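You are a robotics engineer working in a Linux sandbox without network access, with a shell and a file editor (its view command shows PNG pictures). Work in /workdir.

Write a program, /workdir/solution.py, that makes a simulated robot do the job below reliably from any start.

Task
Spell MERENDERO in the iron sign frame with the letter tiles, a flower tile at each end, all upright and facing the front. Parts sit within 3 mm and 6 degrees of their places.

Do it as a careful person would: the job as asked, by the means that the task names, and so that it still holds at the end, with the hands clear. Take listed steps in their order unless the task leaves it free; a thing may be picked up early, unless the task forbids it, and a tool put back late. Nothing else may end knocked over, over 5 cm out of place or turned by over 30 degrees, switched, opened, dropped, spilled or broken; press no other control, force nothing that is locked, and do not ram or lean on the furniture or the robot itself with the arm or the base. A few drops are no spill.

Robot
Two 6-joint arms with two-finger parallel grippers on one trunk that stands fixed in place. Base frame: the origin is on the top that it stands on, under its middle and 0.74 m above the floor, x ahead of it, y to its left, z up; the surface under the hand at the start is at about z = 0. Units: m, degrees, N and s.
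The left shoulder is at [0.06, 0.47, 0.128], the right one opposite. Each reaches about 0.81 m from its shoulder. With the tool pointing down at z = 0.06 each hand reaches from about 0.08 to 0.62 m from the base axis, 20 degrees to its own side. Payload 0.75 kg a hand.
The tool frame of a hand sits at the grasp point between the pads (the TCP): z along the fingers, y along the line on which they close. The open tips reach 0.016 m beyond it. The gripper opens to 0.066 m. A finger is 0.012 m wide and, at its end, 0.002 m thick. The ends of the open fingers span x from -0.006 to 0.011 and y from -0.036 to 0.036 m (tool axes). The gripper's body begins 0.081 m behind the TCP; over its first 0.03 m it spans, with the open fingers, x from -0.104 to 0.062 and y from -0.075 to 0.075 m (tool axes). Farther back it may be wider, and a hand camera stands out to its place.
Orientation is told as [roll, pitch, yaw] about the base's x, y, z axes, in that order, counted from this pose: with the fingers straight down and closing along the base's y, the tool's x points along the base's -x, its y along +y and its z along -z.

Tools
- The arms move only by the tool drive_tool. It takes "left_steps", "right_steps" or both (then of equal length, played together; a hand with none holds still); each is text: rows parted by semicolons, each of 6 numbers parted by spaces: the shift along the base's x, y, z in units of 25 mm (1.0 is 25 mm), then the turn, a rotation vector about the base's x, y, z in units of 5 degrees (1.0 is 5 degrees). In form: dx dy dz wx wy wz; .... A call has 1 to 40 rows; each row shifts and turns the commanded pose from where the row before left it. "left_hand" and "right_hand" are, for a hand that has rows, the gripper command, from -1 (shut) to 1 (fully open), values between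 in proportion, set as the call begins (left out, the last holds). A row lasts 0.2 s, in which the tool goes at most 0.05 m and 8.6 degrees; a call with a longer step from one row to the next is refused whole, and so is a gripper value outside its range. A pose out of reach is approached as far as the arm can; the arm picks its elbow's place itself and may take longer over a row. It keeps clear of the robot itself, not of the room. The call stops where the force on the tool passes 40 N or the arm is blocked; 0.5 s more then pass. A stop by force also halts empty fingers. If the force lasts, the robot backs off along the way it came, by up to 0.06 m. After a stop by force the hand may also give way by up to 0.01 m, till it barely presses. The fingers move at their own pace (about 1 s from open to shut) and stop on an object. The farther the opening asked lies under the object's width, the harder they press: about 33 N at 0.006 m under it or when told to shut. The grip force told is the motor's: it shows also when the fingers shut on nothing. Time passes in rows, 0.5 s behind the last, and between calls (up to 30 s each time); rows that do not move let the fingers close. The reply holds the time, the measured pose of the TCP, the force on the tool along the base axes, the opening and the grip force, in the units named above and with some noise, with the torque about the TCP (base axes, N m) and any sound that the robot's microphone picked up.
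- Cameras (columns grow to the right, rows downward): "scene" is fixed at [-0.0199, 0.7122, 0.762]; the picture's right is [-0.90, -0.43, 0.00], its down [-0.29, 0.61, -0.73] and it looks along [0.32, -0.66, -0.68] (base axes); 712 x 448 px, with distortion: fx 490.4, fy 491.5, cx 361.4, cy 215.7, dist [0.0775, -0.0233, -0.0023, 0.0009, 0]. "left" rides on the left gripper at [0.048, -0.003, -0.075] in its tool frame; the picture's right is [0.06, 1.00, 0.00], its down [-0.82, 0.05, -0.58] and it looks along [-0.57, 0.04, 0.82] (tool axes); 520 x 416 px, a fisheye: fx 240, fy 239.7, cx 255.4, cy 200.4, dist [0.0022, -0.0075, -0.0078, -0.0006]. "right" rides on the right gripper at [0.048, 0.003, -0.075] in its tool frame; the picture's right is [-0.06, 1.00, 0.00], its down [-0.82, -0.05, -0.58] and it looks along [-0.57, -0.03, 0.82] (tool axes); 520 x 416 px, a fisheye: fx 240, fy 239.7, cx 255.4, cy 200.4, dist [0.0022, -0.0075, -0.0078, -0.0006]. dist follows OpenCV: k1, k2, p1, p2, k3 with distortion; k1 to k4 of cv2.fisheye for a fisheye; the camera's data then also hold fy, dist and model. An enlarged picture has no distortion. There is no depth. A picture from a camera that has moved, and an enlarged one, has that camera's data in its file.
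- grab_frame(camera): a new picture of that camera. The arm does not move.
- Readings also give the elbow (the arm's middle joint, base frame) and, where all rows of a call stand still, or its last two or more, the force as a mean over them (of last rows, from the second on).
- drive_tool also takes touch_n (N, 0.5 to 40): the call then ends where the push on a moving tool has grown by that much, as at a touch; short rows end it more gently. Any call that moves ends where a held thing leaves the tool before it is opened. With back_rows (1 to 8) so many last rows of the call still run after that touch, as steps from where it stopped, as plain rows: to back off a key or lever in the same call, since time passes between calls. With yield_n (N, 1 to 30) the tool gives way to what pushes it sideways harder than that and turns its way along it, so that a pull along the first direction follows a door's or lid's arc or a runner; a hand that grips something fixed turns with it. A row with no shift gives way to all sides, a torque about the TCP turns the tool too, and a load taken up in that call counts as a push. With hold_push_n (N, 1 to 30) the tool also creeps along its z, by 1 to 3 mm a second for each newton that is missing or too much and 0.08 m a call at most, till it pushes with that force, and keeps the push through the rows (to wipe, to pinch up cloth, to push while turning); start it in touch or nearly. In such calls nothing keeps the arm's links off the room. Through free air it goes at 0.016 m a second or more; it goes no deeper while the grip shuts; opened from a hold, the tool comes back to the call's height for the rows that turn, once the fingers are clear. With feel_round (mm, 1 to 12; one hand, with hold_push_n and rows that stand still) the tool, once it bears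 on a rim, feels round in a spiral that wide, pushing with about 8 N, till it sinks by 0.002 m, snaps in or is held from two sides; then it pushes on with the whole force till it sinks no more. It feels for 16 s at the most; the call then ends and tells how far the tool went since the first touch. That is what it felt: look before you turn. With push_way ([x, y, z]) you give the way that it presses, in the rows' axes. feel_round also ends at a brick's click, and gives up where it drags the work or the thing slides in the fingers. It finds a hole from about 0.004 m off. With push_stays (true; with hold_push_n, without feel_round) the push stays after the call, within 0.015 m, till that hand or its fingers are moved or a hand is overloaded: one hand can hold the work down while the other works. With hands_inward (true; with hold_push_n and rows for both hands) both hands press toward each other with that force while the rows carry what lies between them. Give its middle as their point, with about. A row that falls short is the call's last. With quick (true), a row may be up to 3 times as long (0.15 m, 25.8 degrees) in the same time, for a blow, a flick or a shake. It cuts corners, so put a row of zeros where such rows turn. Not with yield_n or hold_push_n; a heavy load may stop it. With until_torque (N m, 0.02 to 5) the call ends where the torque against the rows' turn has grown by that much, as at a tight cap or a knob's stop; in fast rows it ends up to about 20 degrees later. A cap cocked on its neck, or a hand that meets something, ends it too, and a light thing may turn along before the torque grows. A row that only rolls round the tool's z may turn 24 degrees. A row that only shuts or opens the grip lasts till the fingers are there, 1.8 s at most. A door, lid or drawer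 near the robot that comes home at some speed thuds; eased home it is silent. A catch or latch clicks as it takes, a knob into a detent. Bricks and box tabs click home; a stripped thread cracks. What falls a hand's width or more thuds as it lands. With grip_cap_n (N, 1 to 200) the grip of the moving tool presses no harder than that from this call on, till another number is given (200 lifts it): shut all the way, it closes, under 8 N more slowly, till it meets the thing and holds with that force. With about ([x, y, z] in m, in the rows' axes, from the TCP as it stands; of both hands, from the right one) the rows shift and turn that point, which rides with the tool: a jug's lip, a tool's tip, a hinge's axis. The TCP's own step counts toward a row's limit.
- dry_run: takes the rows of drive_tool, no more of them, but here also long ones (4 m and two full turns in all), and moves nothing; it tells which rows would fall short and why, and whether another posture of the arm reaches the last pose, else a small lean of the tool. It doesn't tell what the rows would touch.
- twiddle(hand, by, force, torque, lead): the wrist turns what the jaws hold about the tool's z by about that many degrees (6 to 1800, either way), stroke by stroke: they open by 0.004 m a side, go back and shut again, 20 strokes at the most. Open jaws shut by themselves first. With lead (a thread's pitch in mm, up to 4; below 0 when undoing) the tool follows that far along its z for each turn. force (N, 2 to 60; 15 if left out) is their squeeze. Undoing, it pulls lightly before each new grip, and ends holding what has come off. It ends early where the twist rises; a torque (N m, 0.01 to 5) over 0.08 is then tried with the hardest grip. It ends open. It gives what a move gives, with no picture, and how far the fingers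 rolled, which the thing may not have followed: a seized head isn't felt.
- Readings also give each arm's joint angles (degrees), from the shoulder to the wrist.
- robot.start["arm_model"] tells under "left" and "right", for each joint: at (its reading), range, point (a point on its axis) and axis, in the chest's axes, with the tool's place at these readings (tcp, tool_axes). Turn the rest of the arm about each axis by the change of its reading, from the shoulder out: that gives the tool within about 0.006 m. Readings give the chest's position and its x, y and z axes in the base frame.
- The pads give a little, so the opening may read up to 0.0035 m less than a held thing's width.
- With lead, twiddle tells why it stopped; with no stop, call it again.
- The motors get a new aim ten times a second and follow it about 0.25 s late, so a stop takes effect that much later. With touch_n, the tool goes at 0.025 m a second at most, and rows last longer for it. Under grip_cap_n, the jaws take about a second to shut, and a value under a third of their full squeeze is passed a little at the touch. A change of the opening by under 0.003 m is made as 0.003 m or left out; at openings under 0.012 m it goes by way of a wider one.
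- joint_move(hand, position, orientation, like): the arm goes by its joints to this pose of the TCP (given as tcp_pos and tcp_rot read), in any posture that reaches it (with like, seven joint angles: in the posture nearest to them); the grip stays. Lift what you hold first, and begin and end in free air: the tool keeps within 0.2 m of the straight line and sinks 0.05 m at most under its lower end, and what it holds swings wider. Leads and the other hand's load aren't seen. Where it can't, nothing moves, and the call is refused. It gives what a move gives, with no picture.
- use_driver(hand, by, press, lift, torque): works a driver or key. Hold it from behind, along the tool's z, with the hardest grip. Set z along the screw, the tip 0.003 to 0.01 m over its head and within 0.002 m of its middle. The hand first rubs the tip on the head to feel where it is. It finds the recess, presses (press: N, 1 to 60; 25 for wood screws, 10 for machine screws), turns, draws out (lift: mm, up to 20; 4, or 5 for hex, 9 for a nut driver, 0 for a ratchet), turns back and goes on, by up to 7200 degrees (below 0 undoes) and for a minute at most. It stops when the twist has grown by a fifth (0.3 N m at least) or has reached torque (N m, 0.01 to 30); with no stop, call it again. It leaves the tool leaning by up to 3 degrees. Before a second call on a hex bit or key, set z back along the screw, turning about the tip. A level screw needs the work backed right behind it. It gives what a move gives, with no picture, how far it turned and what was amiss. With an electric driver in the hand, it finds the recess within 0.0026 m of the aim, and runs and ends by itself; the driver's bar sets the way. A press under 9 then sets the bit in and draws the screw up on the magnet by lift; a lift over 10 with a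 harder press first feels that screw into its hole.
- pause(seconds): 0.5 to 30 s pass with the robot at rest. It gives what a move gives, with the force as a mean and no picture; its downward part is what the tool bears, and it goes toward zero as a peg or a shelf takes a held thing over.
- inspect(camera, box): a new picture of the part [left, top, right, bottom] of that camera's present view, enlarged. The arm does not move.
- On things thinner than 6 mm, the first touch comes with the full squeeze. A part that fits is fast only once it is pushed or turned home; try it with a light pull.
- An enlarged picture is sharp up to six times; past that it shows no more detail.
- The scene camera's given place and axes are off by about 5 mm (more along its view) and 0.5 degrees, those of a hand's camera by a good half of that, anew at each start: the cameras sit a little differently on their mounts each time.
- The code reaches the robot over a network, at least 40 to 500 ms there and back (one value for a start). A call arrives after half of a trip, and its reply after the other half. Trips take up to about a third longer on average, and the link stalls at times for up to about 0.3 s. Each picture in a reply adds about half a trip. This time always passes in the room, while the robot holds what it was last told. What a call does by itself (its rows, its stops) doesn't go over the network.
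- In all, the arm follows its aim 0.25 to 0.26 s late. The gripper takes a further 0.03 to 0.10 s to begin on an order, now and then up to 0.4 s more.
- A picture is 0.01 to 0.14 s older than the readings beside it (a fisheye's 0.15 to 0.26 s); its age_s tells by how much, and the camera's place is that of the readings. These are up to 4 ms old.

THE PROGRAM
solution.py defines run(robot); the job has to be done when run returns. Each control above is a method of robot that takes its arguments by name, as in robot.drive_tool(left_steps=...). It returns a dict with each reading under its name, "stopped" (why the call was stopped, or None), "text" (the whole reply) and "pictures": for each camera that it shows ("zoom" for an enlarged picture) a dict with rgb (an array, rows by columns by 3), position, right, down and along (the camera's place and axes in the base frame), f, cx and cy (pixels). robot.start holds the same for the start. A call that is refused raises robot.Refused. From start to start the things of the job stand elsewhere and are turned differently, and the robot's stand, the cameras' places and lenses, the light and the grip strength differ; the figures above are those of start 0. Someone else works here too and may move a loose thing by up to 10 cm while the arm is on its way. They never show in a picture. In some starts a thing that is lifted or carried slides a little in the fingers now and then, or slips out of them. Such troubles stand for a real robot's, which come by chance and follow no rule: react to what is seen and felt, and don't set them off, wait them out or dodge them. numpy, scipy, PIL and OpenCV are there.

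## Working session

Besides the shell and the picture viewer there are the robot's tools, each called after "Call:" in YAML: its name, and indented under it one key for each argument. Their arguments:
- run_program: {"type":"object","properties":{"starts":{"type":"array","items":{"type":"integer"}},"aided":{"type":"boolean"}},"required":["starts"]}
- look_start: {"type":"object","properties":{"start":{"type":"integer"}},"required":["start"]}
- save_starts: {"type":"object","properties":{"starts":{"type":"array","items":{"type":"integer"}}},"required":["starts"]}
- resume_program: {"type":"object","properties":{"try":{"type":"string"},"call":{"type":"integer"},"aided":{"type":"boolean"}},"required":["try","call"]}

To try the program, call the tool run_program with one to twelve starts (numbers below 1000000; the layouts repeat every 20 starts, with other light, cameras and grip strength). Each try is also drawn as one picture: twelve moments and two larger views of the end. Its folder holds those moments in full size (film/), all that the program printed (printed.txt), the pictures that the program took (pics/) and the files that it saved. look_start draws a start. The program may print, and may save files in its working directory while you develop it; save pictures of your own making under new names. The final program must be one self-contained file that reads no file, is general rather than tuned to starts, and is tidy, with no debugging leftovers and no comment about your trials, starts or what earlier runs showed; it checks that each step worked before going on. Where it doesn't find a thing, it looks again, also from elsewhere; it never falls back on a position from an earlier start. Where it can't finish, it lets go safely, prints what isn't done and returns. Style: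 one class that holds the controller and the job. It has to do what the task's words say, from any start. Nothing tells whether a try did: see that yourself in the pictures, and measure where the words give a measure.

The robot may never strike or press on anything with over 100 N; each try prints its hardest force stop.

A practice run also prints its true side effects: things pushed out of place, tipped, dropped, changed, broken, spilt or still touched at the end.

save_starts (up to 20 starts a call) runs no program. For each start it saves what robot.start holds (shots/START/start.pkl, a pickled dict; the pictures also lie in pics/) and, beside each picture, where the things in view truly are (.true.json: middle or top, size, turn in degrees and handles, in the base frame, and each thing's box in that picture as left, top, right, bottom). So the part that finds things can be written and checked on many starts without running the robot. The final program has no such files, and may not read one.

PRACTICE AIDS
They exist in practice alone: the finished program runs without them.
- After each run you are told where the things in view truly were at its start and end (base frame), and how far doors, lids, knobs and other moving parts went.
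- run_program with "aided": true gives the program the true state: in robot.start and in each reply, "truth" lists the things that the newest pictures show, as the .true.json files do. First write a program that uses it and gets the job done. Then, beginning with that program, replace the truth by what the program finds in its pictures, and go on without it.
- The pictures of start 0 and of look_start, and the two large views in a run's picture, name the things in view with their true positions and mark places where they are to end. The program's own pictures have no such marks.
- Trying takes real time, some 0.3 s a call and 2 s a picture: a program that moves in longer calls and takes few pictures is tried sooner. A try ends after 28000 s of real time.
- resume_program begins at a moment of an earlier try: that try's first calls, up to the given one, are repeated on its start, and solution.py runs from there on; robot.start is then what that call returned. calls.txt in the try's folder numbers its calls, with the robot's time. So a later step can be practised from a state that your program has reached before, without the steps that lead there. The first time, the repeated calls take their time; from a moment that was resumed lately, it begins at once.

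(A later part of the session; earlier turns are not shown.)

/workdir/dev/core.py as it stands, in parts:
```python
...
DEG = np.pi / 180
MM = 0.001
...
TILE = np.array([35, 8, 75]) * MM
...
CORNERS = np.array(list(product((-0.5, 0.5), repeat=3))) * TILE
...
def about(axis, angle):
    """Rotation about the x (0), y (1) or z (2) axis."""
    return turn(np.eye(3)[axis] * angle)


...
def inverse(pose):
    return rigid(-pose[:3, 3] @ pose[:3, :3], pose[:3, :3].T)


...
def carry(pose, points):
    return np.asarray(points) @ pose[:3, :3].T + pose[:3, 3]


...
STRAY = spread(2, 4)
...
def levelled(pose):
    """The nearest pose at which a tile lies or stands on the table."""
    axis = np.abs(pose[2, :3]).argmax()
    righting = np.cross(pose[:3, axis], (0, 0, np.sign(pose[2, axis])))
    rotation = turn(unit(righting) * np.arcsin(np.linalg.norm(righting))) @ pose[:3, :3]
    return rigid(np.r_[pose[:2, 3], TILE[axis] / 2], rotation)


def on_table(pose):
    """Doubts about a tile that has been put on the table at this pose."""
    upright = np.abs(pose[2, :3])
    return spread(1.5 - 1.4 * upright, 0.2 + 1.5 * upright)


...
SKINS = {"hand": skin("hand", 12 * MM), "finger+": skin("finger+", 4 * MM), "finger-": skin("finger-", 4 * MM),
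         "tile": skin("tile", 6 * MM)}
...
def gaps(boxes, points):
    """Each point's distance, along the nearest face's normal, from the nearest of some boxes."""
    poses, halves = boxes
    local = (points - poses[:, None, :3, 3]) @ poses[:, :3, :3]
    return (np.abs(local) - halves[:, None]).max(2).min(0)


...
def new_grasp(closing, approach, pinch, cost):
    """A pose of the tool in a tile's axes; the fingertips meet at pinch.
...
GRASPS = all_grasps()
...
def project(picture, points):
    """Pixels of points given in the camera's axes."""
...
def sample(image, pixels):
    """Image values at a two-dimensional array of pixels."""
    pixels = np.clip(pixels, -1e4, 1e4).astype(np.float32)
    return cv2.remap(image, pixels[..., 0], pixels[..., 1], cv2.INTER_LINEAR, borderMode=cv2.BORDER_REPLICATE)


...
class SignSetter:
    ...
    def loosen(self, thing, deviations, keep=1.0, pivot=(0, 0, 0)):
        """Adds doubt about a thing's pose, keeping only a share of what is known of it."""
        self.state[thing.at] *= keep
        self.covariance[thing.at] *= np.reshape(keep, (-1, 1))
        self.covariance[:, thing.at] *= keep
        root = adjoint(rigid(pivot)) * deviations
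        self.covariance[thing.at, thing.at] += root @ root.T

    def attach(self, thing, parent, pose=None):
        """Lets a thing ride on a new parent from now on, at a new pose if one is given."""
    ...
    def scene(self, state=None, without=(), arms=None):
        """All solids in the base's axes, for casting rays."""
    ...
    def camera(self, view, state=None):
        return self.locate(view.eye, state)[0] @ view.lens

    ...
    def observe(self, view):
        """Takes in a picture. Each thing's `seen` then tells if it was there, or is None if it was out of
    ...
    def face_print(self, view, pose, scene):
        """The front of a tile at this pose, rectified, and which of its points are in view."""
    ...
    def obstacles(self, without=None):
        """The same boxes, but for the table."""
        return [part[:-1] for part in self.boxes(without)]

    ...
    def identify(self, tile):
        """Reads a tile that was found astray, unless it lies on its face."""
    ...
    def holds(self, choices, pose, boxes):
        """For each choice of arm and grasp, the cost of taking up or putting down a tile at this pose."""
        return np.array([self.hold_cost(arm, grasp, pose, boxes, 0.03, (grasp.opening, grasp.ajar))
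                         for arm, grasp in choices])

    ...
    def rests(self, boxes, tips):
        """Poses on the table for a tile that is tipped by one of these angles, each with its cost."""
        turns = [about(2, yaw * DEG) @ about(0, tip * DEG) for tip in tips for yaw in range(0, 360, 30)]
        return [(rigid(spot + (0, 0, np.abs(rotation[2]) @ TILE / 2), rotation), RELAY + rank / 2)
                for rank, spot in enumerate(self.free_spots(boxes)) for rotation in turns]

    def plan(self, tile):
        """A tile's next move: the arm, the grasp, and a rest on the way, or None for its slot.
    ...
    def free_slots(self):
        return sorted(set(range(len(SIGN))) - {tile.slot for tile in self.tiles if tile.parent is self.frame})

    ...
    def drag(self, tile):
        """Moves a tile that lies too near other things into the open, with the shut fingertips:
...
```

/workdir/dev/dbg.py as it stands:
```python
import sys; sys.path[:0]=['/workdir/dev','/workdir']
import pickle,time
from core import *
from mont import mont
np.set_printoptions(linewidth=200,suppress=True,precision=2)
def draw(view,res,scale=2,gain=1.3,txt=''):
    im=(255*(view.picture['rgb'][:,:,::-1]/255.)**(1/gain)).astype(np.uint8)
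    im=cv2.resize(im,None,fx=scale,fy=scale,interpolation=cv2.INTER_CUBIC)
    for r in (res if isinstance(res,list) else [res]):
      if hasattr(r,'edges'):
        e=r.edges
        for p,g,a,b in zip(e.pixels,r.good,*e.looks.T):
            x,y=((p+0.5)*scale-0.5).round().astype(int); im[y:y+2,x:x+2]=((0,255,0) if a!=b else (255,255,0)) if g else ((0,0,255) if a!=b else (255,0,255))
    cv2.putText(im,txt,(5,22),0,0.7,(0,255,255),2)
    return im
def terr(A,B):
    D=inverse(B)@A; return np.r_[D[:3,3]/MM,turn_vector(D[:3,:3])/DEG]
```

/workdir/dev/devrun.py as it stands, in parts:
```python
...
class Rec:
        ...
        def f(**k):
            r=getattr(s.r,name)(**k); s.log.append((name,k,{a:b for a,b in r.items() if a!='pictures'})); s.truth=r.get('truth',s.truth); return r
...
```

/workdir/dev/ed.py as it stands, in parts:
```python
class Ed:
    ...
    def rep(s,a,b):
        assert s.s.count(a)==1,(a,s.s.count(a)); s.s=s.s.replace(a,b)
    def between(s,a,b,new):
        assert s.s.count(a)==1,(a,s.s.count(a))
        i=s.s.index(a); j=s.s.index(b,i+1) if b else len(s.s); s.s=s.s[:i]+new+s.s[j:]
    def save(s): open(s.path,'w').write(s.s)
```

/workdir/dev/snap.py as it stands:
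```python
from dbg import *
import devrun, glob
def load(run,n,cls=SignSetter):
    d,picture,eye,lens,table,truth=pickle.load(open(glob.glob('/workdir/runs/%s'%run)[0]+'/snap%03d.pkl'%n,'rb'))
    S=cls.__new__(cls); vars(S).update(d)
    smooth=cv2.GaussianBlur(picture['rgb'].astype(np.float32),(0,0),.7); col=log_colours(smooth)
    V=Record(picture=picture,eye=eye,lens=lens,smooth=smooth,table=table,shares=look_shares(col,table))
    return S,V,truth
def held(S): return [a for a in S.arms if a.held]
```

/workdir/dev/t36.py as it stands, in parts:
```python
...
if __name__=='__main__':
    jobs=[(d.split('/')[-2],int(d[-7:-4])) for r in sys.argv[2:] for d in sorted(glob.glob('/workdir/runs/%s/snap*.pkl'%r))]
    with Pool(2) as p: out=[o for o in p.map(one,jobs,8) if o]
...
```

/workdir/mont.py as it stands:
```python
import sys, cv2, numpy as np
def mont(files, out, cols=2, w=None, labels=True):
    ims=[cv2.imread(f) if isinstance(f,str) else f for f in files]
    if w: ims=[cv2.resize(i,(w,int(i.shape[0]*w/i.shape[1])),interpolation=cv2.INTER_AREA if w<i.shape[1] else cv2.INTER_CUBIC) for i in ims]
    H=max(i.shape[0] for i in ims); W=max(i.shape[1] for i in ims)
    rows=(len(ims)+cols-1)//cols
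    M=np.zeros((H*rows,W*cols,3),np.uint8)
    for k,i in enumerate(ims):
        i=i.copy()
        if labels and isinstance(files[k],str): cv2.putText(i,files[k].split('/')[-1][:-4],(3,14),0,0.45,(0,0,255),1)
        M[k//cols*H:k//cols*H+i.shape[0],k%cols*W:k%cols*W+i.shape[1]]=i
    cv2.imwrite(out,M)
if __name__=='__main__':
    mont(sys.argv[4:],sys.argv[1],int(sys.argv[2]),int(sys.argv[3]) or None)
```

View /workdir/runs/020_start154/film.png

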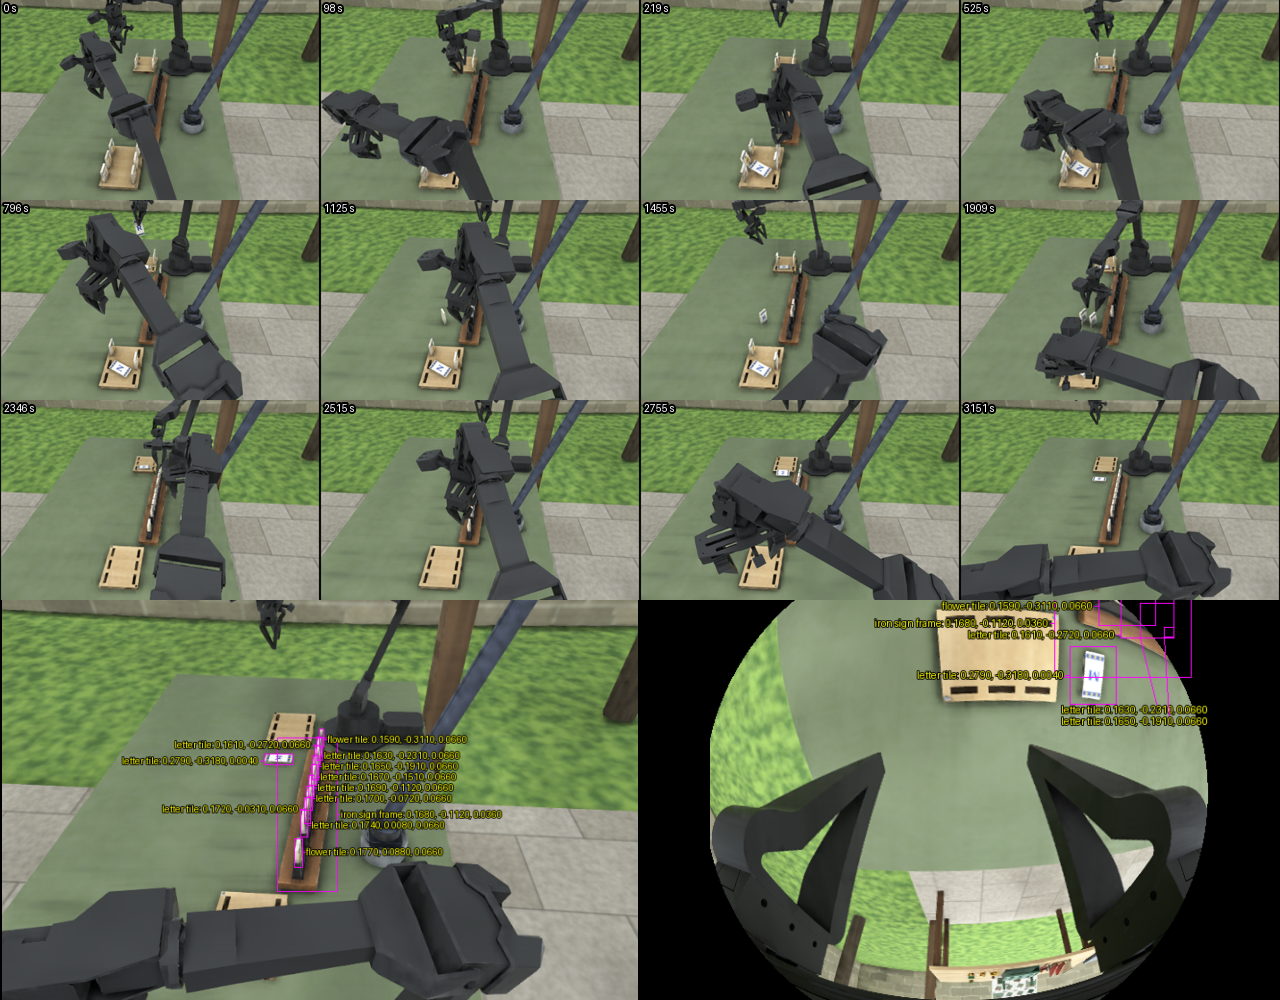

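```bash
cd /workdir; grep -n "stray\|again \[[TFN]" runs/020_start154/notes.txt | tail -22 | cut -c1-150; cat dev/redo.py; echo; grep -h "again \[[TFN]" runs/020_*/notes.txt | awk '{print $3,$4,$5}' | sort | uniq -c
```

```text
429:c1417/551 again [True, True, True] 0.83 [ 261.58 -374.97    9.35] [ 0.09 -1.   -0.  ] 
451:   TRUE stray [0.264, -0.372, 0.013] 90 -90.0
453:c1491/580 stray 3 True 1.0 [ 263.26 -372.28   14.28] [ 0.54 -0.84 -0.07] 
454:c1499/584 again [True, False, True] 0.92 [ 262.79 -372.06   14.56] [ 0.54 -0.84 -0.07] 
456:c1524/597 stray 3 True 0.93 [ 256.9  -363.21   26.96] [-0.87  0.45  0.22] 
457:c1532/601 again [True, False, False] 0.06 [ 256.88 -363.23   26.97] [-0.87  0.45  0.22] 
459:c1544/608 stray 3 True 1.0 [ 263.09 -374.88    5.39] [-0.22  0.97  0.07] 
460:c1552/612 again [True, True, True] 0.84 [ 261.68 -374.39    9.66] [-0.29  0.96  0.01] 
467:c1575/622 stray 3 True 0.95 [ 263.8  -373.19    7.94] [-0.1  -0.99  0.06] 
468:c1583/626 again [True, False, False] 0.36 [ 263.78 -373.36    7.87] [-0.09 -0.99  0.06] 
480:   TRUE stray [0.265, -0.37, 0.013] 90 -90.0
482:c1619/642 stray 3 True 0.96 [ 262.2  -372.22   12.34] [-0.47 -0.88 -0.01] 
483:c1627/646 again [True, True, True] 1.0 [ 262.55 -372.13   12.94] [-0.49 -0.87 -0.01] 
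489:c1650/656 stray 3 True 1.0 [ 263.27 -365.95    6.12] [ 0.   -1.   -0.08] 
490:c1658/660 again [True, True, True] 0.84 [ 263.08 -365.99    4.95] [-0.   -1.   -0.06] 
501:c1699/676 stray 3 True 1.0 [ 277.68 -319.32    7.09] [-0.02  1.   -0.09] 
502:c1708/680 again [True, True, False] 0.45 [ 277.64 -319.34    7.  ] [-0.02  1.   -0.09] 
512:   TRUE stray [0.279, -0.318, 0.004] 90 -91.0
514:c1749/698 stray 3 True 1.0 [ 276.8  -320.09    6.74] [-0.04 -1.   -0.09] 
515:c1757/702 again [True, True, False] 0.48 [ 276.53 -320.05    5.84] [-0.04 -1.   -0.07] 
517:c1784/715 stray 3 True 1.0 [ 278.06 -319.69    6.33] [ 0.03  1.   -0.09] 
518:c1792/719 again [True, False, True] 0.68 [ 278.12 -319.72    6.11] [ 0.03  1.   -0.08] 
from snap import *
def redo(run,n,scale=2):
    S,V,T=load(run,n); g=S.things(); r=S.fit(V,g)
    txt='%s %d '%(run,n)+' '.join('%s%.1f'%(t.kind[0],f) for t,f,c in zip(g,r.found,r.counts) if c>=10)
    im=draw(V,r,txt=txt)
    if hasattr(r,'edges'):
        for p,ok in zip(r.edges.pixels,r.good): cv2.circle(im,tuple(((p+.5)*2-.5).round().astype(int)),2,(0,255,0) if ok else (0,0,255),-1)
    return im
if __name__=='__main__':
    fs=[]
    for k,a in enumerate(sys.argv[2:]):
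        run,n=a.split(':'); cv2.imwrite('/tmp/r%d.png'%k,redo(run,int(n))); fs.append('/tmp/r%d.png'%k)
    import subprocess; c=int(sys.argv[1]); subprocess.run(['python3','/workdir/mont.py','/workdir/pics/a.png',str(c),str(1920//c)]+fs)

      7 [False, False, False]
      1 [False, False, True]
      2 [False, True, False]
     19 [True, False, False]
      9 [True, False, True]
      9 [True, True, False]
     29 [True, True, True]
```

```bash
cd /workdir/dev; python3 redo.py 3 020_start154:698 020_start154:700 020_start154:702 020_start154:715 020_start154:717 020_start154:719
```

```text
(no output)
```

View /workdir/pics/a.png

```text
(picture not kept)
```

```bash
cd /workdir/dev; cat ed.py; diff core.py core_bak8.py && echo same; grep -n "rests\|GRASPS\|tips" core.py | cut -c1-170
```

```text
class Ed:
    def __init__(s,path='/workdir/dev/core.py'): s.path=path; s.s=open(path).read()
    def rep(s,a,b):
        assert s.s.count(a)==1,(a,s.s.count(a)); s.s=s.s.replace(a,b)
    def between(s,a,b,new):
        assert s.s.count(a)==1,(a,s.s.count(a))
        i=s.s.index(a); j=s.s.index(b,i+1) if b else len(s.s); s.s=s.s[:i]+new+s.s[j:]
    def save(s): open(s.path,'w').write(s.s)
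same
63:PINCH = np.array([3.4, 0, 16]) * MM  # middle of the fingertips, in the tool's axes
427:    """A pose of the tool in a tile's axes; the fingertips meet at pinch.
459:GRASPS = all_grasps()
1491:    def rests(self, boxes, tips):
1493:        turns = [about(2, yaw * DEG) @ about(0, tip * DEG) for tip in tips for yaw in range(0, 360, 30)]
1503:        choices = [(arm, grasp) for arm in self.arms for grasp in GRASPS]
1510:        costs, goals, rests = direct + (0 if tile.letter else np.inf), [None] * len(choices), []
1511:        for stage, tips in enumerate(([0], [90, -90], [], [])):
1514:            rests += [(pose, penalty, self.holds(choices, pose, boxes)) for pose, penalty in self.rests(boxes, tips)]
1516:            for pose, penalty, holds in rests:
1535:        choices, boxes = [(arm, grasp) for arm in self.arms for grasp in GRASPS], self.boxes()
1670:        pose, _ = min(self.rests(boxes, (0, 90, -90)), key=lambda rest: rest[1] + self.holds(choice, rest[0], boxes)[0])
1686:        """An arm, and its first and last pose, to move the shut fingertips from a point by a shift; or None."""
1697:        """Moves a tile that lies too near other things into the open, with the shut fingertips:
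1837:        self.note('MOVE', tile.letter, tile.slot, arm.name, [k for k, g in enumerate(GRASPS) if g is grasp], rest is None)
```

```bash
cd /workdir/dev; cat > e18.py <<'EOF'
from ed import Ed
e=Ed()
e.rep('''((lean - 8) / 25) ** 2))
''','''((lean - 8) / 25) ** 2))
        grasps += [new_grasp(closing, np.array([way, 0, 0]), (0, 0, 0), 6) for way in (1, -1)]
''')
e.rep('''RELAY = 4  # cost of resting a tile on the table to change the arm or the grasp
''','''RELAY = 4  # cost of resting a tile on the table to change the arm or the grasp
STANDING = [np.eye(3)]
FLAT, ON_EDGE = ([about(axis, angle * DEG) for angle in (90, -90)] for axis in (0, 1))
''')
e.rep('''    def rests(self, boxes, tips):
        """Poses on the table for a tile that is tipped by one of these angles, each with its cost."""
        turns = [about(2, yaw * DEG) @ about(0, tip * DEG) for tip in tips for yaw in range(0, 360, 30)]
''','''    def rests(self, boxes, tilts):
        """Poses on the table for a tile that has one of these tilts, each with its cost."""
        turns = [about(2, yaw * DEG) @ tilt for tilt in tilts for yaw in range(0, 360, 30)]
''')
e.rep("for stage, tips in enumerate(([0], [90, -90], [], [])):","for stage, tilts in enumerate((STANDING, FLAT, ON_EDGE, [])):")
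e.rep("self.rests(boxes, tips)]","self.rests(boxes, tilts)]")
e.rep('''                totals = holds + penalty + min(holds[:fresh] + onward) + (0 if tile.letter else 20 * abs(pose[2, 1]))
''','''                unreadable = not tile.letter and pose[2, 2] < 0.5
                totals = holds + penalty + min(holds[:fresh] + onward) + 20 * unreadable
''')
e.rep('''        pose, _ = min(self.rests(boxes, (0, 90, -90)), key=lambda rest: rest[1] + self.holds(choice, rest[0], boxes)[0])
''','''        rests = self.rests(boxes, STANDING + FLAT + ON_EDGE)
        pose, _ = min(rests, key=lambda rest: rest[1] + self.holds(choice, rest[0], boxes)[0])
''')
e.rep('''        top = carry(pose, (0, np.copysign(TILE[1] / 2, pose[2, 1]), 0))
''','''        top = pose[:3, 3] + (0, 0, 1 / np.abs(2 * pose[2, :3] / TILE).max())
''')
e.rep("self.find_stray(top + 0.7 * shift)","self.find_stray(pose[:3, 3] + 0.7 * shift)")
e.rep("if abs(self.pose(tile)[2, 1]) > 0.7 and self.plan(tile) is None:","if abs(self.pose(tile)[2, 2]) < 0.7 and self.plan(tile) is None:")
e.rep('''    def find_stray(self, spot):
''','''    def level(self, tile):
        """Takes a stray tile as resting squarely on the table, if it is seen to do so nearly."""
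        level = levelled(self.pose(tile))
        if (np.abs(carry(self.pose(tile), CORNERS) - carry(level, CORNERS)).max() < 7.5 * MM
                and gaps(self.obstacles(tile), carry(level, SKINS["tile"])).min() > -3 * MM):
            self.attach(tile, None, level)
            self.loosen(tile, 2 * on_table(level), 0.0)

    def find_stray(self, spot):
''')
e.rep('''        sightings = [tile.seen] + [tile.seen for _''','''        self.loosen(tile, STRAY / 2)  # one view alone tells the tilt poorly
        self.level(tile)
        sightings = [tile.seen] + [tile.seen for _''')
e.between('''            return
        level = levelled(self.pose(tile))''','''        self.identify(tile)
        for slot''','''            return
        self.level(tile)
''')
e.rep("for _ in range(25):","for _ in range(30):")
e.rep("self.failures > 6:","self.failures > 8:")
e.save()
EOF
python3 e18.py; cat > t39.py <<'EOF'
from snap import *
import time
for run,n in [('020_start149',92),('020_start149',259),('020_start122',38),('020_start150',38),('020_start150',110)]:
    S,V,T=load(run,n); S.observe(V)
    for tile in S.tiles:
        P=S.pose(tile)
        if tile.parent is None and abs(P[2,0])>.7:
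            if tile.letter and tile.slot is None: tile.slot=S.free_slots()[0]
            t=time.time(); m=S.plan(tile)
            print(run,n,tile.letter,P[:3,3].round(3),P[2,:3].round(2),'plan',m and (m[0].name,[k for k,g in enumerate(GRASPS) if g is m[1]],None if m[2] is None else (m[2][:3,3].round(3),m[2][2,:3].round(1))),round(time.time()-t,1))
            class Stop(Exception): pass
            def tr(*a): raise Stop
            S.travel=tr; S.note=lambda *w: print('    ',*w)
            try: S.drag(tile)
            except Stop: pass
EOF
python3 t39.py
```

```text
020_start149 92 None [0.16 0.12 0.02] [ 1. -0.  0.] plan ('left', [9], (array([0.15, 0.04, 0.02]), array([1., 0., 0.]))) 14.3
     drag 0 True [135.34 140.62  30.25] [ 38.3  -32.14   0.  ]
020_start149 259 E [0.16 0.12 0.02] [-1. -0. -0.] plan ('left', [8], (array([0.15, 0.04, 0.02]), array([-1.,  0.,  0.]))) 14.2
     drag 0 True [113.74 104.41  30.36] [46.98 17.1   0.  ]
020_start122 38 None [ 0.25 -0.01  0.02] [-1.   -0.01  0.  ] plan ('right', [8], (array([ 0.32, -0.01,  0.02]), array([-1.,  0.,  0.]))) 10.9
     drag 0 True [225.11  -4.91  30.11] [50.  0.  0.]
020_start150 38 None [0.34 0.01 0.04] [-1.    0.01 -0.  ] plan None 0.2
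     drag 0 False [316.24   9.4   52.97] [50.  0.  0.]
     drag 0.005 True [336.25   9.4   57.92] [50.  0.  0.]
020_start150 110 None [0.34 0.01 0.04] [-1.    0.01 -0.  ] plan None 0.1
     drag 0 False [315.88   9.47  53.07] [50.  0.  0.]
     drag 0.005 True [335.94   9.47  57.95] [50.  0.  0.]
020_start150 110 None [ 0.38 -0.32  0.04] [1.   0.02 0.05] plan None 0.1
     drag 0 False [ 364.18 -320.38   55.39] [50.  0.  0.]
     drag 0.005 True [ 379.11 -320.38   58.63] [50.  0.  0.]
```

Call:
run_program:
  starts: [149,150,122,154,173,176,178,185]
  aided: true

```text
start 149: the program ran to its end; ended at 1308 s after 818 calls; force stops 0; side effects: none; picture: runs/021_start149/film.png
truly, at the start (base frame, m): iron sign frame middle [0.265, -0.035, 0.036], turned 42.0 degrees; flower tile middle [0.31, 0.275, 0.042], turned -90.0 degrees; letter tile middle [0.21, -0.363, 0.042], turned -90.0 degrees; letter tile middle [0.21, 0.223, 0.042], turned -90.0 degrees; letter tile middle [0.31, 0.327, 0.042], turned -90.0 degrees; letter tile middle [0.31, -0.415, 0.042], turned -90.0 degrees; letter tile middle [0.21, 0.327, 0.042], turned -90.0 degrees; letter tile middle [0.21, -0.467, 0.042], turned -90.0 degrees; letter tile middle [0.21, -0.415, 0.042], turned -90.0 degrees; letter tile middle [0.31, -0.363, 0.042], turned -90.0 degrees; letter tile middle [0.21, 0.275, 0.042], turned -90.0 degrees; flower tile middle [0.31, 0.223, 0.042], turned -90.0 degrees
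truly, at the end (base frame, m): iron sign frame middle [0.265, -0.035, 0.036], turned 42.0 degrees; flower tile middle [0.414, 0.098, 0.066], turned 41.0 degrees; letter tile middle [0.146, -0.141, 0.066], turned 42.0 degrees; letter tile middle [0.325, 0.018, 0.066], turned 41.0 degrees; letter tile middle [0.355, 0.045, 0.066], turned 42.0 degrees; letter tile middle [0.175, -0.114, 0.066], turned 42.0 degrees; letter tile middle [0.265, -0.035, 0.066], turned 42.0 degrees; letter tile middle [0.295, -0.008, 0.066], turned 42.0 degrees; letter tile middle [0.235, -0.061, 0.066], turned 42.0 degrees; letter tile middle [0.205, -0.088, 0.066], turned 42.0 degrees; letter tile middle [0.384, 0.071, 0.066], turned 42.0 degrees; flower tile middle [0.115, -0.168, 0.066], turned 42.0 degrees
DROP N at [0.26 0.11 0.22]
DROP E at [0.23 0.15 0.19]
DROP D at [ 0.34 -0.27  0.22]
The sign is complete.

start 150: the program ran to its end; ended at 1680 s after 1110 calls; force stops 0; side effects: none; picture: runs/021_start150/film.png
truly, at the start (base frame, m): iron sign frame middle [0.324, -0.124, 0.036], turned -82.0 degrees; flower tile middle [0.36, 0.225, 0.042], turned -90.0 degrees; letter tile middle [0.26, -0.413, 0.042], turned -90.0 degrees; letter tile middle [0.26, 0.173, 0.042], turned -90.0 degrees; letter tile middle [0.36, 0.277, 0.042], turned -90.0 degrees; letter tile middle [0.36, -0.465, 0.042], turned -90.0 degrees; letter tile middle [0.26, 0.277, 0.042], turned -90.0 degrees; letter tile middle [0.26, -0.517, 0.042], turned -90.0 degrees; letter tile middle [0.26, -0.465, 0.042], turned -90.0 degrees; letter tile middle [0.36, -0.413, 0.042], turned -90.0 degrees; letter tile middle [0.26, 0.225, 0.042], turned -90.0 degrees; flower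 tile middle [0.36, 0.173, 0.042], turned -90.0 degrees
truly, at the end (base frame, m): iron sign frame middle [0.324, -0.124, 0.036], turned -82.0 degrees; flower tile middle [0.297, 0.074, 0.066], turned -82.0 degrees; letter tile middle [0.302, 0.034, 0.066], turned -82.0 degrees; letter tile middle [0.308, -0.006, 0.066], turned -82.0 degrees; letter tile middle [0.34, -0.243, 0.066], turned -82.0 degrees; letter tile middle [0.319, -0.085, 0.066], turned -82.0 degrees; letter tile middle [0.324, -0.124, 0.066], turned -82.0 degrees; letter tile middle [0.33, -0.164, 0.066], turned -83.0 degrees; letter tile middle [0.335, -0.203, 0.066], turned -82.0 degrees; letter tile middle [0.313, -0.045, 0.066], turned -82.0 degrees; letter tile middle [0.346, -0.283, 0.066], turned -82.0 degrees; flower tile middle [0.352, -0.322, 0.066], turned -82.0 degrees
DROP N at [ 0.34 -0.06  0.2 ]
DROP R at [0.39 0.17 0.19]
DROP M at [ 0.37 -0.26  0.22]
Setback: some tiles were not found, or could not be brought to their slots.
Setback: some tiles were not found, or could not be brought to their slots.
Setback: some tiles were not found, or could not be brought to their slots.
Setback: some tiles were not found, or could not be brought to their slots.
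Setback: some tiles were not found, or could not be brought to their slots.
The sign is complete.

start 122: the program ran to its end; ended at 1228 s after 821 calls; force stops 0; side effects: none; picture: runs/021_start122/film.png
truly, at the start (base frame, m): iron sign frame middle [0.188, 0.015, 0.036], turned -103.0 degrees; flower tile middle [0.31, 0.375, 0.042], turned -90.0 degrees; letter tile middle [0.21, -0.263, 0.042], turned -90.0 degrees; letter tile middle [0.21, 0.323, 0.042], turned -90.0 degrees; letter tile middle [0.31, 0.427, 0.042], turned -90.0 degrees; letter tile middle [0.31, -0.315, 0.042], turned -90.0 degrees; letter tile middle [0.21, 0.427, 0.042], turned -90.0 degrees; letter tile middle [0.21, -0.367, 0.042], turned -90.0 degrees; letter tile middle [0.21, -0.315, 0.042], turned -90.0 degrees; letter tile middle [0.31, -0.263, 0.042], turned -90.0 degrees; letter tile middle [0.21, 0.375, 0.042], turned -90.0 degrees; flower tile middle [0.31, 0.323, 0.042], turned -90.0 degrees
truly, at the end (base frame, m): iron sign frame middle [0.189, 0.014, 0.036], turned -103.0 degrees; flower tile middle [0.144, -0.181, 0.066], turned -103.0 degrees; letter tile middle [0.225, 0.17, 0.066], turned -103.0 degrees; letter tile middle [0.217, 0.131, 0.066], turned -103.0 degrees; letter tile middle [0.208, 0.092, 0.066], turned -103.0 degrees; letter tile middle [0.198, 0.053, 0.066], turned -103.0 degrees; letter tile middle [0.189, 0.014, 0.066], turned -103.0 degrees; letter tile middle [0.18, -0.025, 0.066], turned -103.0 degrees; letter tile middle [0.171, -0.063, 0.066], turned -103.0 degrees; letter tile middle [0.162, -0.102, 0.066], turned -103.0 degrees; letter tile middle [0.153, -0.142, 0.066], turned 77.0 degrees; flower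 tile middle [0.234, 0.209, 0.066], turned -103.0 degrees
DROP M at [0.27 0.07 0.21]
DROP * at [ 0.14 -0.18  0.17]
DROP O at [0.32 0.22 0.23]
Setback: the left arm stopped: out of reach.
The sign is complete.

start 154: the program ran to its end; ended at 2828 s after 1627 calls; force stops 2, the hardest at 54 N; side effects: none; picture: runs/021_start154/film.png
truly, at the start (base frame, m): iron sign frame middle [0.168, -0.112, 0.036], turned -93.0 degrees; flower tile middle [0.31, 0.225, 0.042], turned -90.0 degrees; letter tile middle [0.21, -0.413, 0.042], turned -90.0 degrees; letter tile middle [0.21, 0.173, 0.042], turned -90.0 degrees; letter tile middle [0.31, 0.277, 0.042], turned -90.0 degrees; letter tile middle [0.31, -0.465, 0.042], turned -90.0 degrees; letter tile middle [0.21, 0.277, 0.042], turned -90.0 degrees; letter tile middle [0.21, -0.517, 0.042], turned -90.0 degrees; letter tile middle [0.21, -0.465, 0.042], turned -90.0 degrees; letter tile middle [0.31, -0.413, 0.042], turned -90.0 degrees; letter tile middle [0.21, 0.225, 0.042], turned -90.0 degrees; flower tile middle [0.31, 0.173, 0.042], turned -90.0 degrees
truly, at the end (base frame, m): iron sign frame middle [0.168, -0.112, 0.036], turned -93.0 degrees; flower tile middle [0.159, -0.311, 0.066], turned -93.0 degrees; letter tile middle [0.175, 0.048, 0.066], turned -92.0 degrees; letter tile middle [0.174, 0.008, 0.066], turned -93.0 degrees; letter tile middle [0.163, -0.231, 0.066], turned -93.0 degrees; letter tile middle [0.17, -0.072, 0.066], turned -93.0 degrees; letter tile middle [0.168, -0.112, 0.066], turned -93.0 degrees; letter tile middle [0.167, -0.152, 0.066], turned -93.0 degrees; letter tile middle [0.165, -0.192, 0.066], turned -93.0 degrees; letter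 tile middle [0.172, -0.032, 0.066], turned -93.0 degrees; letter tile middle [0.162, -0.272, 0.066], turned -93.0 degrees; flower tile middle [0.177, 0.088, 0.066], turned -92.0 degrees
DROP N at [0.22 0.26 0.19]
DROP M at [ 0.21 -0.41  0.16]
DROP R at [ 0.17 -0.03  0.18]
Setback: the right arm stopped: stopped in row 4 (right hand): the force on the tool passed its limit at 54 N (the readings are from after the stop); the commanded pose is now the measured one.
Setback: a tile is not where it was.
Setback: some tiles were not found, or could not be brought to their slots.
Setback: the right arm stopped: stopped in row 10 (right hand): the force on the tool passed its limit at 40 N (the readings are from after the stop); the commanded pose is now the measured one.
Setback: some tiles were not found, or could not be brought to their slots.
Setback: some tiles were not found, or could not be brought to their slots.
Setback: the right arm stopped: out of reach.
Setback: some tiles were not found, or could not be brought to their slots.
Setback: the right arm stopped: out of reach.
Setback: the right arm stopped: out of reach.
Setback: the right arm stopped: out of reach.
The sign is complete.

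start 173: the program ran to its end; ended at 1745 s after 1169 calls; force stops 0; side effects: none; picture: runs/021_start173/film.png
truly, at the start (base frame, m): iron sign frame middle [0.329, -0.068, 0.036], turned -103.0 degrees; flower tile middle [0.36, 0.275, 0.042], turned -90.0 degrees; letter tile middle [0.26, -0.363, 0.042], turned -90.0 degrees; letter tile middle [0.26, 0.223, 0.042], turned -90.0 degrees; letter tile middle [0.36, 0.327, 0.042], turned -90.0 degrees; letter tile middle [0.36, -0.415, 0.042], turned -90.0 degrees; letter tile middle [0.26, 0.327, 0.042], turned -90.0 degrees; letter tile middle [0.26, -0.467, 0.042], turned -90.0 degrees; letter tile middle [0.26, -0.415, 0.042], turned -90.0 degrees; letter tile middle [0.36, -0.363, 0.042], turned -90.0 degrees; letter tile middle [0.26, 0.275, 0.042], turned -90.0 degrees; flower tile middle [0.36, 0.223, 0.042], turned -90.0 degrees
truly, at the end (base frame, m): iron sign frame middle [0.329, -0.068, 0.036], turned -103.0 degrees; flower tile middle [0.283, -0.262, 0.066], turned -103.0 degrees; letter tile middle [0.366, 0.088, 0.066], turned -103.0 degrees; letter tile middle [0.356, 0.049, 0.066], turned -103.0 degrees; letter tile middle [0.347, 0.01, 0.066], turned -103.0 degrees; letter tile middle [0.311, -0.145, 0.066], turned -103.0 degrees; letter tile middle [0.329, -0.067, 0.066], turned -103.0 degrees; letter tile middle [0.32, -0.107, 0.066], turned -103.0 degrees; letter tile middle [0.338, -0.029, 0.066], turned -103.0 degrees; letter tile middle [0.301, -0.184, 0.066], turned -103.0 degrees; letter tile middle [0.292, -0.223, 0.066], turned -103.0 degrees; flower tile middle [0.375, 0.127, 0.066], turned -103.0 degrees
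DROP M at [ 0.3  -0.34  0.2 ]
DROP N at [0.32 0.26 0.21]
DROP R at [0.36 0.32 0.12]
Setback: some tiles were not found, or could not be brought to their slots.
Setback: some tiles were not found, or could not be brought to their slots.
Setback: some tiles were not found, or could not be brought to their slots.
Setback: some tiles were not found, or could not be brought to their slots.
Setback: some tiles were not found, or could not be brought to their slots.
Setback: some tiles were not found, or could not be brought to their slots.
Setback: some tiles were not found, or could not be brought to their slots.
The sign is complete.

start 176: the program ran to its end; ended at 1450 s after 813 calls; force stops 0; side effects: none; picture: runs/021_start176/film.png
truly, at the start (base frame, m): iron sign frame middle [0.324, -0.097, 0.036], turned -135.0 degrees; flower tile middle [0.36, 0.275, 0.042], turned -90.0 degrees; letter tile middle [0.26, -0.363, 0.042], turned -90.0 degrees; letter tile middle [0.26, 0.223, 0.042], turned -90.0 degrees; letter tile middle [0.36, 0.327, 0.042], turned -90.0 degrees; letter tile middle [0.36, -0.415, 0.042], turned -90.0 degrees; letter tile middle [0.26, 0.327, 0.042], turned -90.0 degrees; letter tile middle [0.26, -0.467, 0.042], turned -90.0 degrees; letter tile middle [0.26, -0.415, 0.042], turned -90.0 degrees; letter tile middle [0.36, -0.363, 0.042], turned -90.0 degrees; letter tile middle [0.26, 0.275, 0.042], turned -90.0 degrees; flower tile middle [0.36, 0.223, 0.042], turned -90.0 degrees
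truly, at the end (base frame, m): iron sign frame middle [0.324, -0.097, 0.036], turned -135.0 degrees; flower tile middle [0.184, -0.239, 0.066], turned -135.0 degrees; letter tile middle [0.436, 0.017, 0.066], turned -135.0 degrees; letter tile middle [0.409, -0.011, 0.066], turned -135.0 degrees; letter tile middle [0.381, -0.04, 0.066], turned -135.0 degrees; letter tile middle [0.268, -0.154, 0.066], turned -135.0 degrees; letter tile middle [0.325, -0.096, 0.066], turned -134.0 degrees; letter tile middle [0.296, -0.125, 0.066], turned -135.0 degrees; letter tile middle [0.352, -0.068, 0.066], turned -135.0 degrees; letter tile middle [0.24, -0.182, 0.066], turned -135.0 degrees; letter tile middle [0.212, -0.21, 0.066], turned -134.0 degrees; flower tile middle [0.465, 0.046, 0.066], turned 45.0 degrees
DROP * at [0.16 0.01 0.18]
DROP M at [ 0.44 -0.01  0.18]
DROP E at [0.26 0.22 0.16]
The sign is complete.

start 178: the program ran to its end; ended at 1559 s after 1032 calls; force stops 0; side effects: none; picture: runs/021_start178/film.png
truly, at the start (base frame, m): iron sign frame middle [0.264, 0.024, 0.036], turned -106.0 degrees; flower tile middle [0.36, 0.375, 0.042], turned -90.0 degrees; letter tile middle [0.26, -0.263, 0.042], turned -90.0 degrees; letter tile middle [0.26, 0.323, 0.042], turned -90.0 degrees; letter tile middle [0.36, 0.427, 0.042], turned -90.0 degrees; letter tile middle [0.36, -0.315, 0.042], turned -90.0 degrees; letter tile middle [0.26, 0.427, 0.042], turned -90.0 degrees; letter tile middle [0.26, -0.367, 0.042], turned -90.0 degrees; letter tile middle [0.26, -0.315, 0.042], turned -90.0 degrees; letter tile middle [0.36, -0.263, 0.042], turned -90.0 degrees; letter tile middle [0.26, 0.375, 0.042], turned -90.0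 degrees; flower tile middle [0.36, 0.323, 0.042], turned -90.0 degrees
truly, at the end (base frame, m): iron sign frame middle [0.264, 0.024, 0.036], turned -106.0 degrees; flower tile middle [0.32, 0.216, 0.066], turned -106.0 degrees; letter tile middle [0.308, 0.177, 0.066], turned -107.0 degrees; letter tile middle [0.275, 0.063, 0.066], turned -106.0 degrees; letter tile middle [0.286, 0.101, 0.066], turned -106.0 degrees; letter tile middle [0.297, 0.139, 0.066], turned -106.0 degrees; letter tile middle [0.264, 0.024, 0.066], turned -106.0 degrees; letter tile middle [0.253, -0.015, 0.066], turned -106.0 degrees; letter tile middle [0.242, -0.052, 0.066], turned -106.0 degrees; letter tile middle [0.23, -0.091, 0.066], turned -106.0 degrees; letter tile middle [0.219, -0.13, 0.066], turned 74.0 degrees; flower tile middle [0.208, -0.167, 0.066], turned -106.0 degrees
DROP O at [ 0.31 -0.03  0.21]
DROP E at [ 0.38 -0.18  0.19]
DROP D at [ 0.31 -0.15  0.2 ]
Setback: some tiles were not found, or could not be brought to their slots.
Setback: some tiles were not found, or could not be brought to their slots.
Setback: some tiles were not found, or could not be brought to their slots.
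The sign is complete.

start 185: the program ran to its end; ended at 3375 s after 1942 calls; force stops 0; side effects: none; picture: runs/021_start185/film.png
truly, at the start (base frame, m): iron sign frame middle [0.239, -0.027, 0.036], turned 58.0 degrees; flower tile middle [0.31, 0.325, 0.042], turned -90.0 degrees; letter tile middle [0.21, -0.313, 0.042], turned -90.0 degrees; letter tile middle [0.21, 0.273, 0.042], turned -90.0 degrees; letter tile middle [0.31, 0.377, 0.042], turned -90.0 degrees; letter tile middle [0.31, -0.365, 0.042], turned -90.0 degrees; letter tile middle [0.21, 0.377, 0.042], turned -90.0 degrees; letter tile middle [0.21, -0.417, 0.042], turned -90.0 degrees; letter tile middle [0.21, -0.365, 0.042], turned -90.0 degrees; letter tile middle [0.31, -0.313, 0.042], turned -90.0 degrees; letter tile middle [0.21, 0.325, 0.042], turned -90.0 degrees; flower tile middle [0.31, 0.273, 0.042], turned -90.0 degrees
truly, at the end (base frame, m): iron sign frame middle [0.239, -0.027, 0.036], turned 58.0 degrees; flower tile middle [0.346, 0.142, 0.066], turned 58.0 degrees; letter tile middle [0.153, -0.162, 0.066], turned 58.0 degrees; letter tile middle [0.276, 0.142, 0.004], turned 148.0 degrees; letter tile middle [0.304, 0.074, 0.066], turned 58.0 degrees; letter tile middle [0.218, -0.061, 0.066], turned 57.0 degrees; letter tile middle [0.239, -0.027, 0.066], turned 58.0 degrees; letter tile middle [0.182, -0.398, 0.016], turned -100.0 degrees; letter tile middle [0.203, -0.366, 0.041], turned -90.0 degrees; letter tile middle [0.196, -0.094, 0.066], turned 59.0 degrees; letter tile middle [0.325, 0.108, 0.066], turned 58.0 degrees; flower tile middle [0.132, -0.196, 0.066], turned 58.0 degrees
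DROP N at [0.27 0.05 0.2 ]
DROP D at [ 0.22 -0.41  0.18]
DROP E at [0.28 0.05 0.18]
Setback: some tiles were not found, or could not be brought to their slots.
Setback: some tiles were not found, or could not be brought to their slots.
Setback: some tiles were not found, or could not be brought to their slots.
Setback: some tiles were not found, or could not be brought to their slots.
Setback: some tiles were not found, or could not be brought to their slots.
Setback: some tiles were not found, or could not be brought to their slots.
Setback: some tiles were not found, or could not be brought to their slots.
Setback: some tiles were not found, or could not be brought to their slots.
Setback: some tiles were not found, or could not be brought to their slots.
Not done: E in slot 3, D in slot 7, E in slot 8.
```

```bash
cd /workdir/dev; cat > t40.py <<'EOF'
from snap import *
import glob
# rectified fronts of seated O and flower tiles
rows=[]
for run in ['021_start122','021_start176','021_start178','021_start149','021_start173']:
    ns=sorted(int(f[-7:-4]) for f in glob.glob('/workdir/runs/%s/snap*.pkl'%run))
    best={}
    for n in ns[-70:]:
        S,V,T=load(run,n)
        if V.picture.get('model')=='fisheye' or V.picture['f']<600: continue
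        S.observe(V); sc=S.scene()
        for t in S.tiles:
            if t.parent is S.frame and t.letter in 'O*' and t.seen:
                face,clear,sharp=S.face_print(V,S.pose(t),sc)
                q=sharp*clear.mean()**3
                if q>best.get(t.slot,(0,))[0]:
                    g=np.array([[(x,-4,z) for x in np.arange(-20,20,.2)] for z in np.arange(40,-40,-.2)])*MM
                    px=project(V.picture,carry(inverse(S.camera(V)),carry(S.pose(t),g)))
                    best[t.slot]=(q,sample(V.picture['rgb'],px),n)
    ims=[]
    for s in (0,9,10):
        im=np.ascontiguousarray(best[s][1]) if s in best else np.zeros((400,200,3),np.uint8)
        cv2.putText(im,'%s s%d'%(run[-3:],s),(2,12),0,.45,(255,0,0),1); ims.append(im)
    rows.append(np.hstack(ims))
rows.append(np.zeros_like(rows[0]))
cv2.imwrite('/workdir/pics/a.png',np.vstack([np.hstack(rows[:3]),np.hstack(rows[3:])])[...,::-1])
EOF
python3 t40.py
```

```text
(no output)
```

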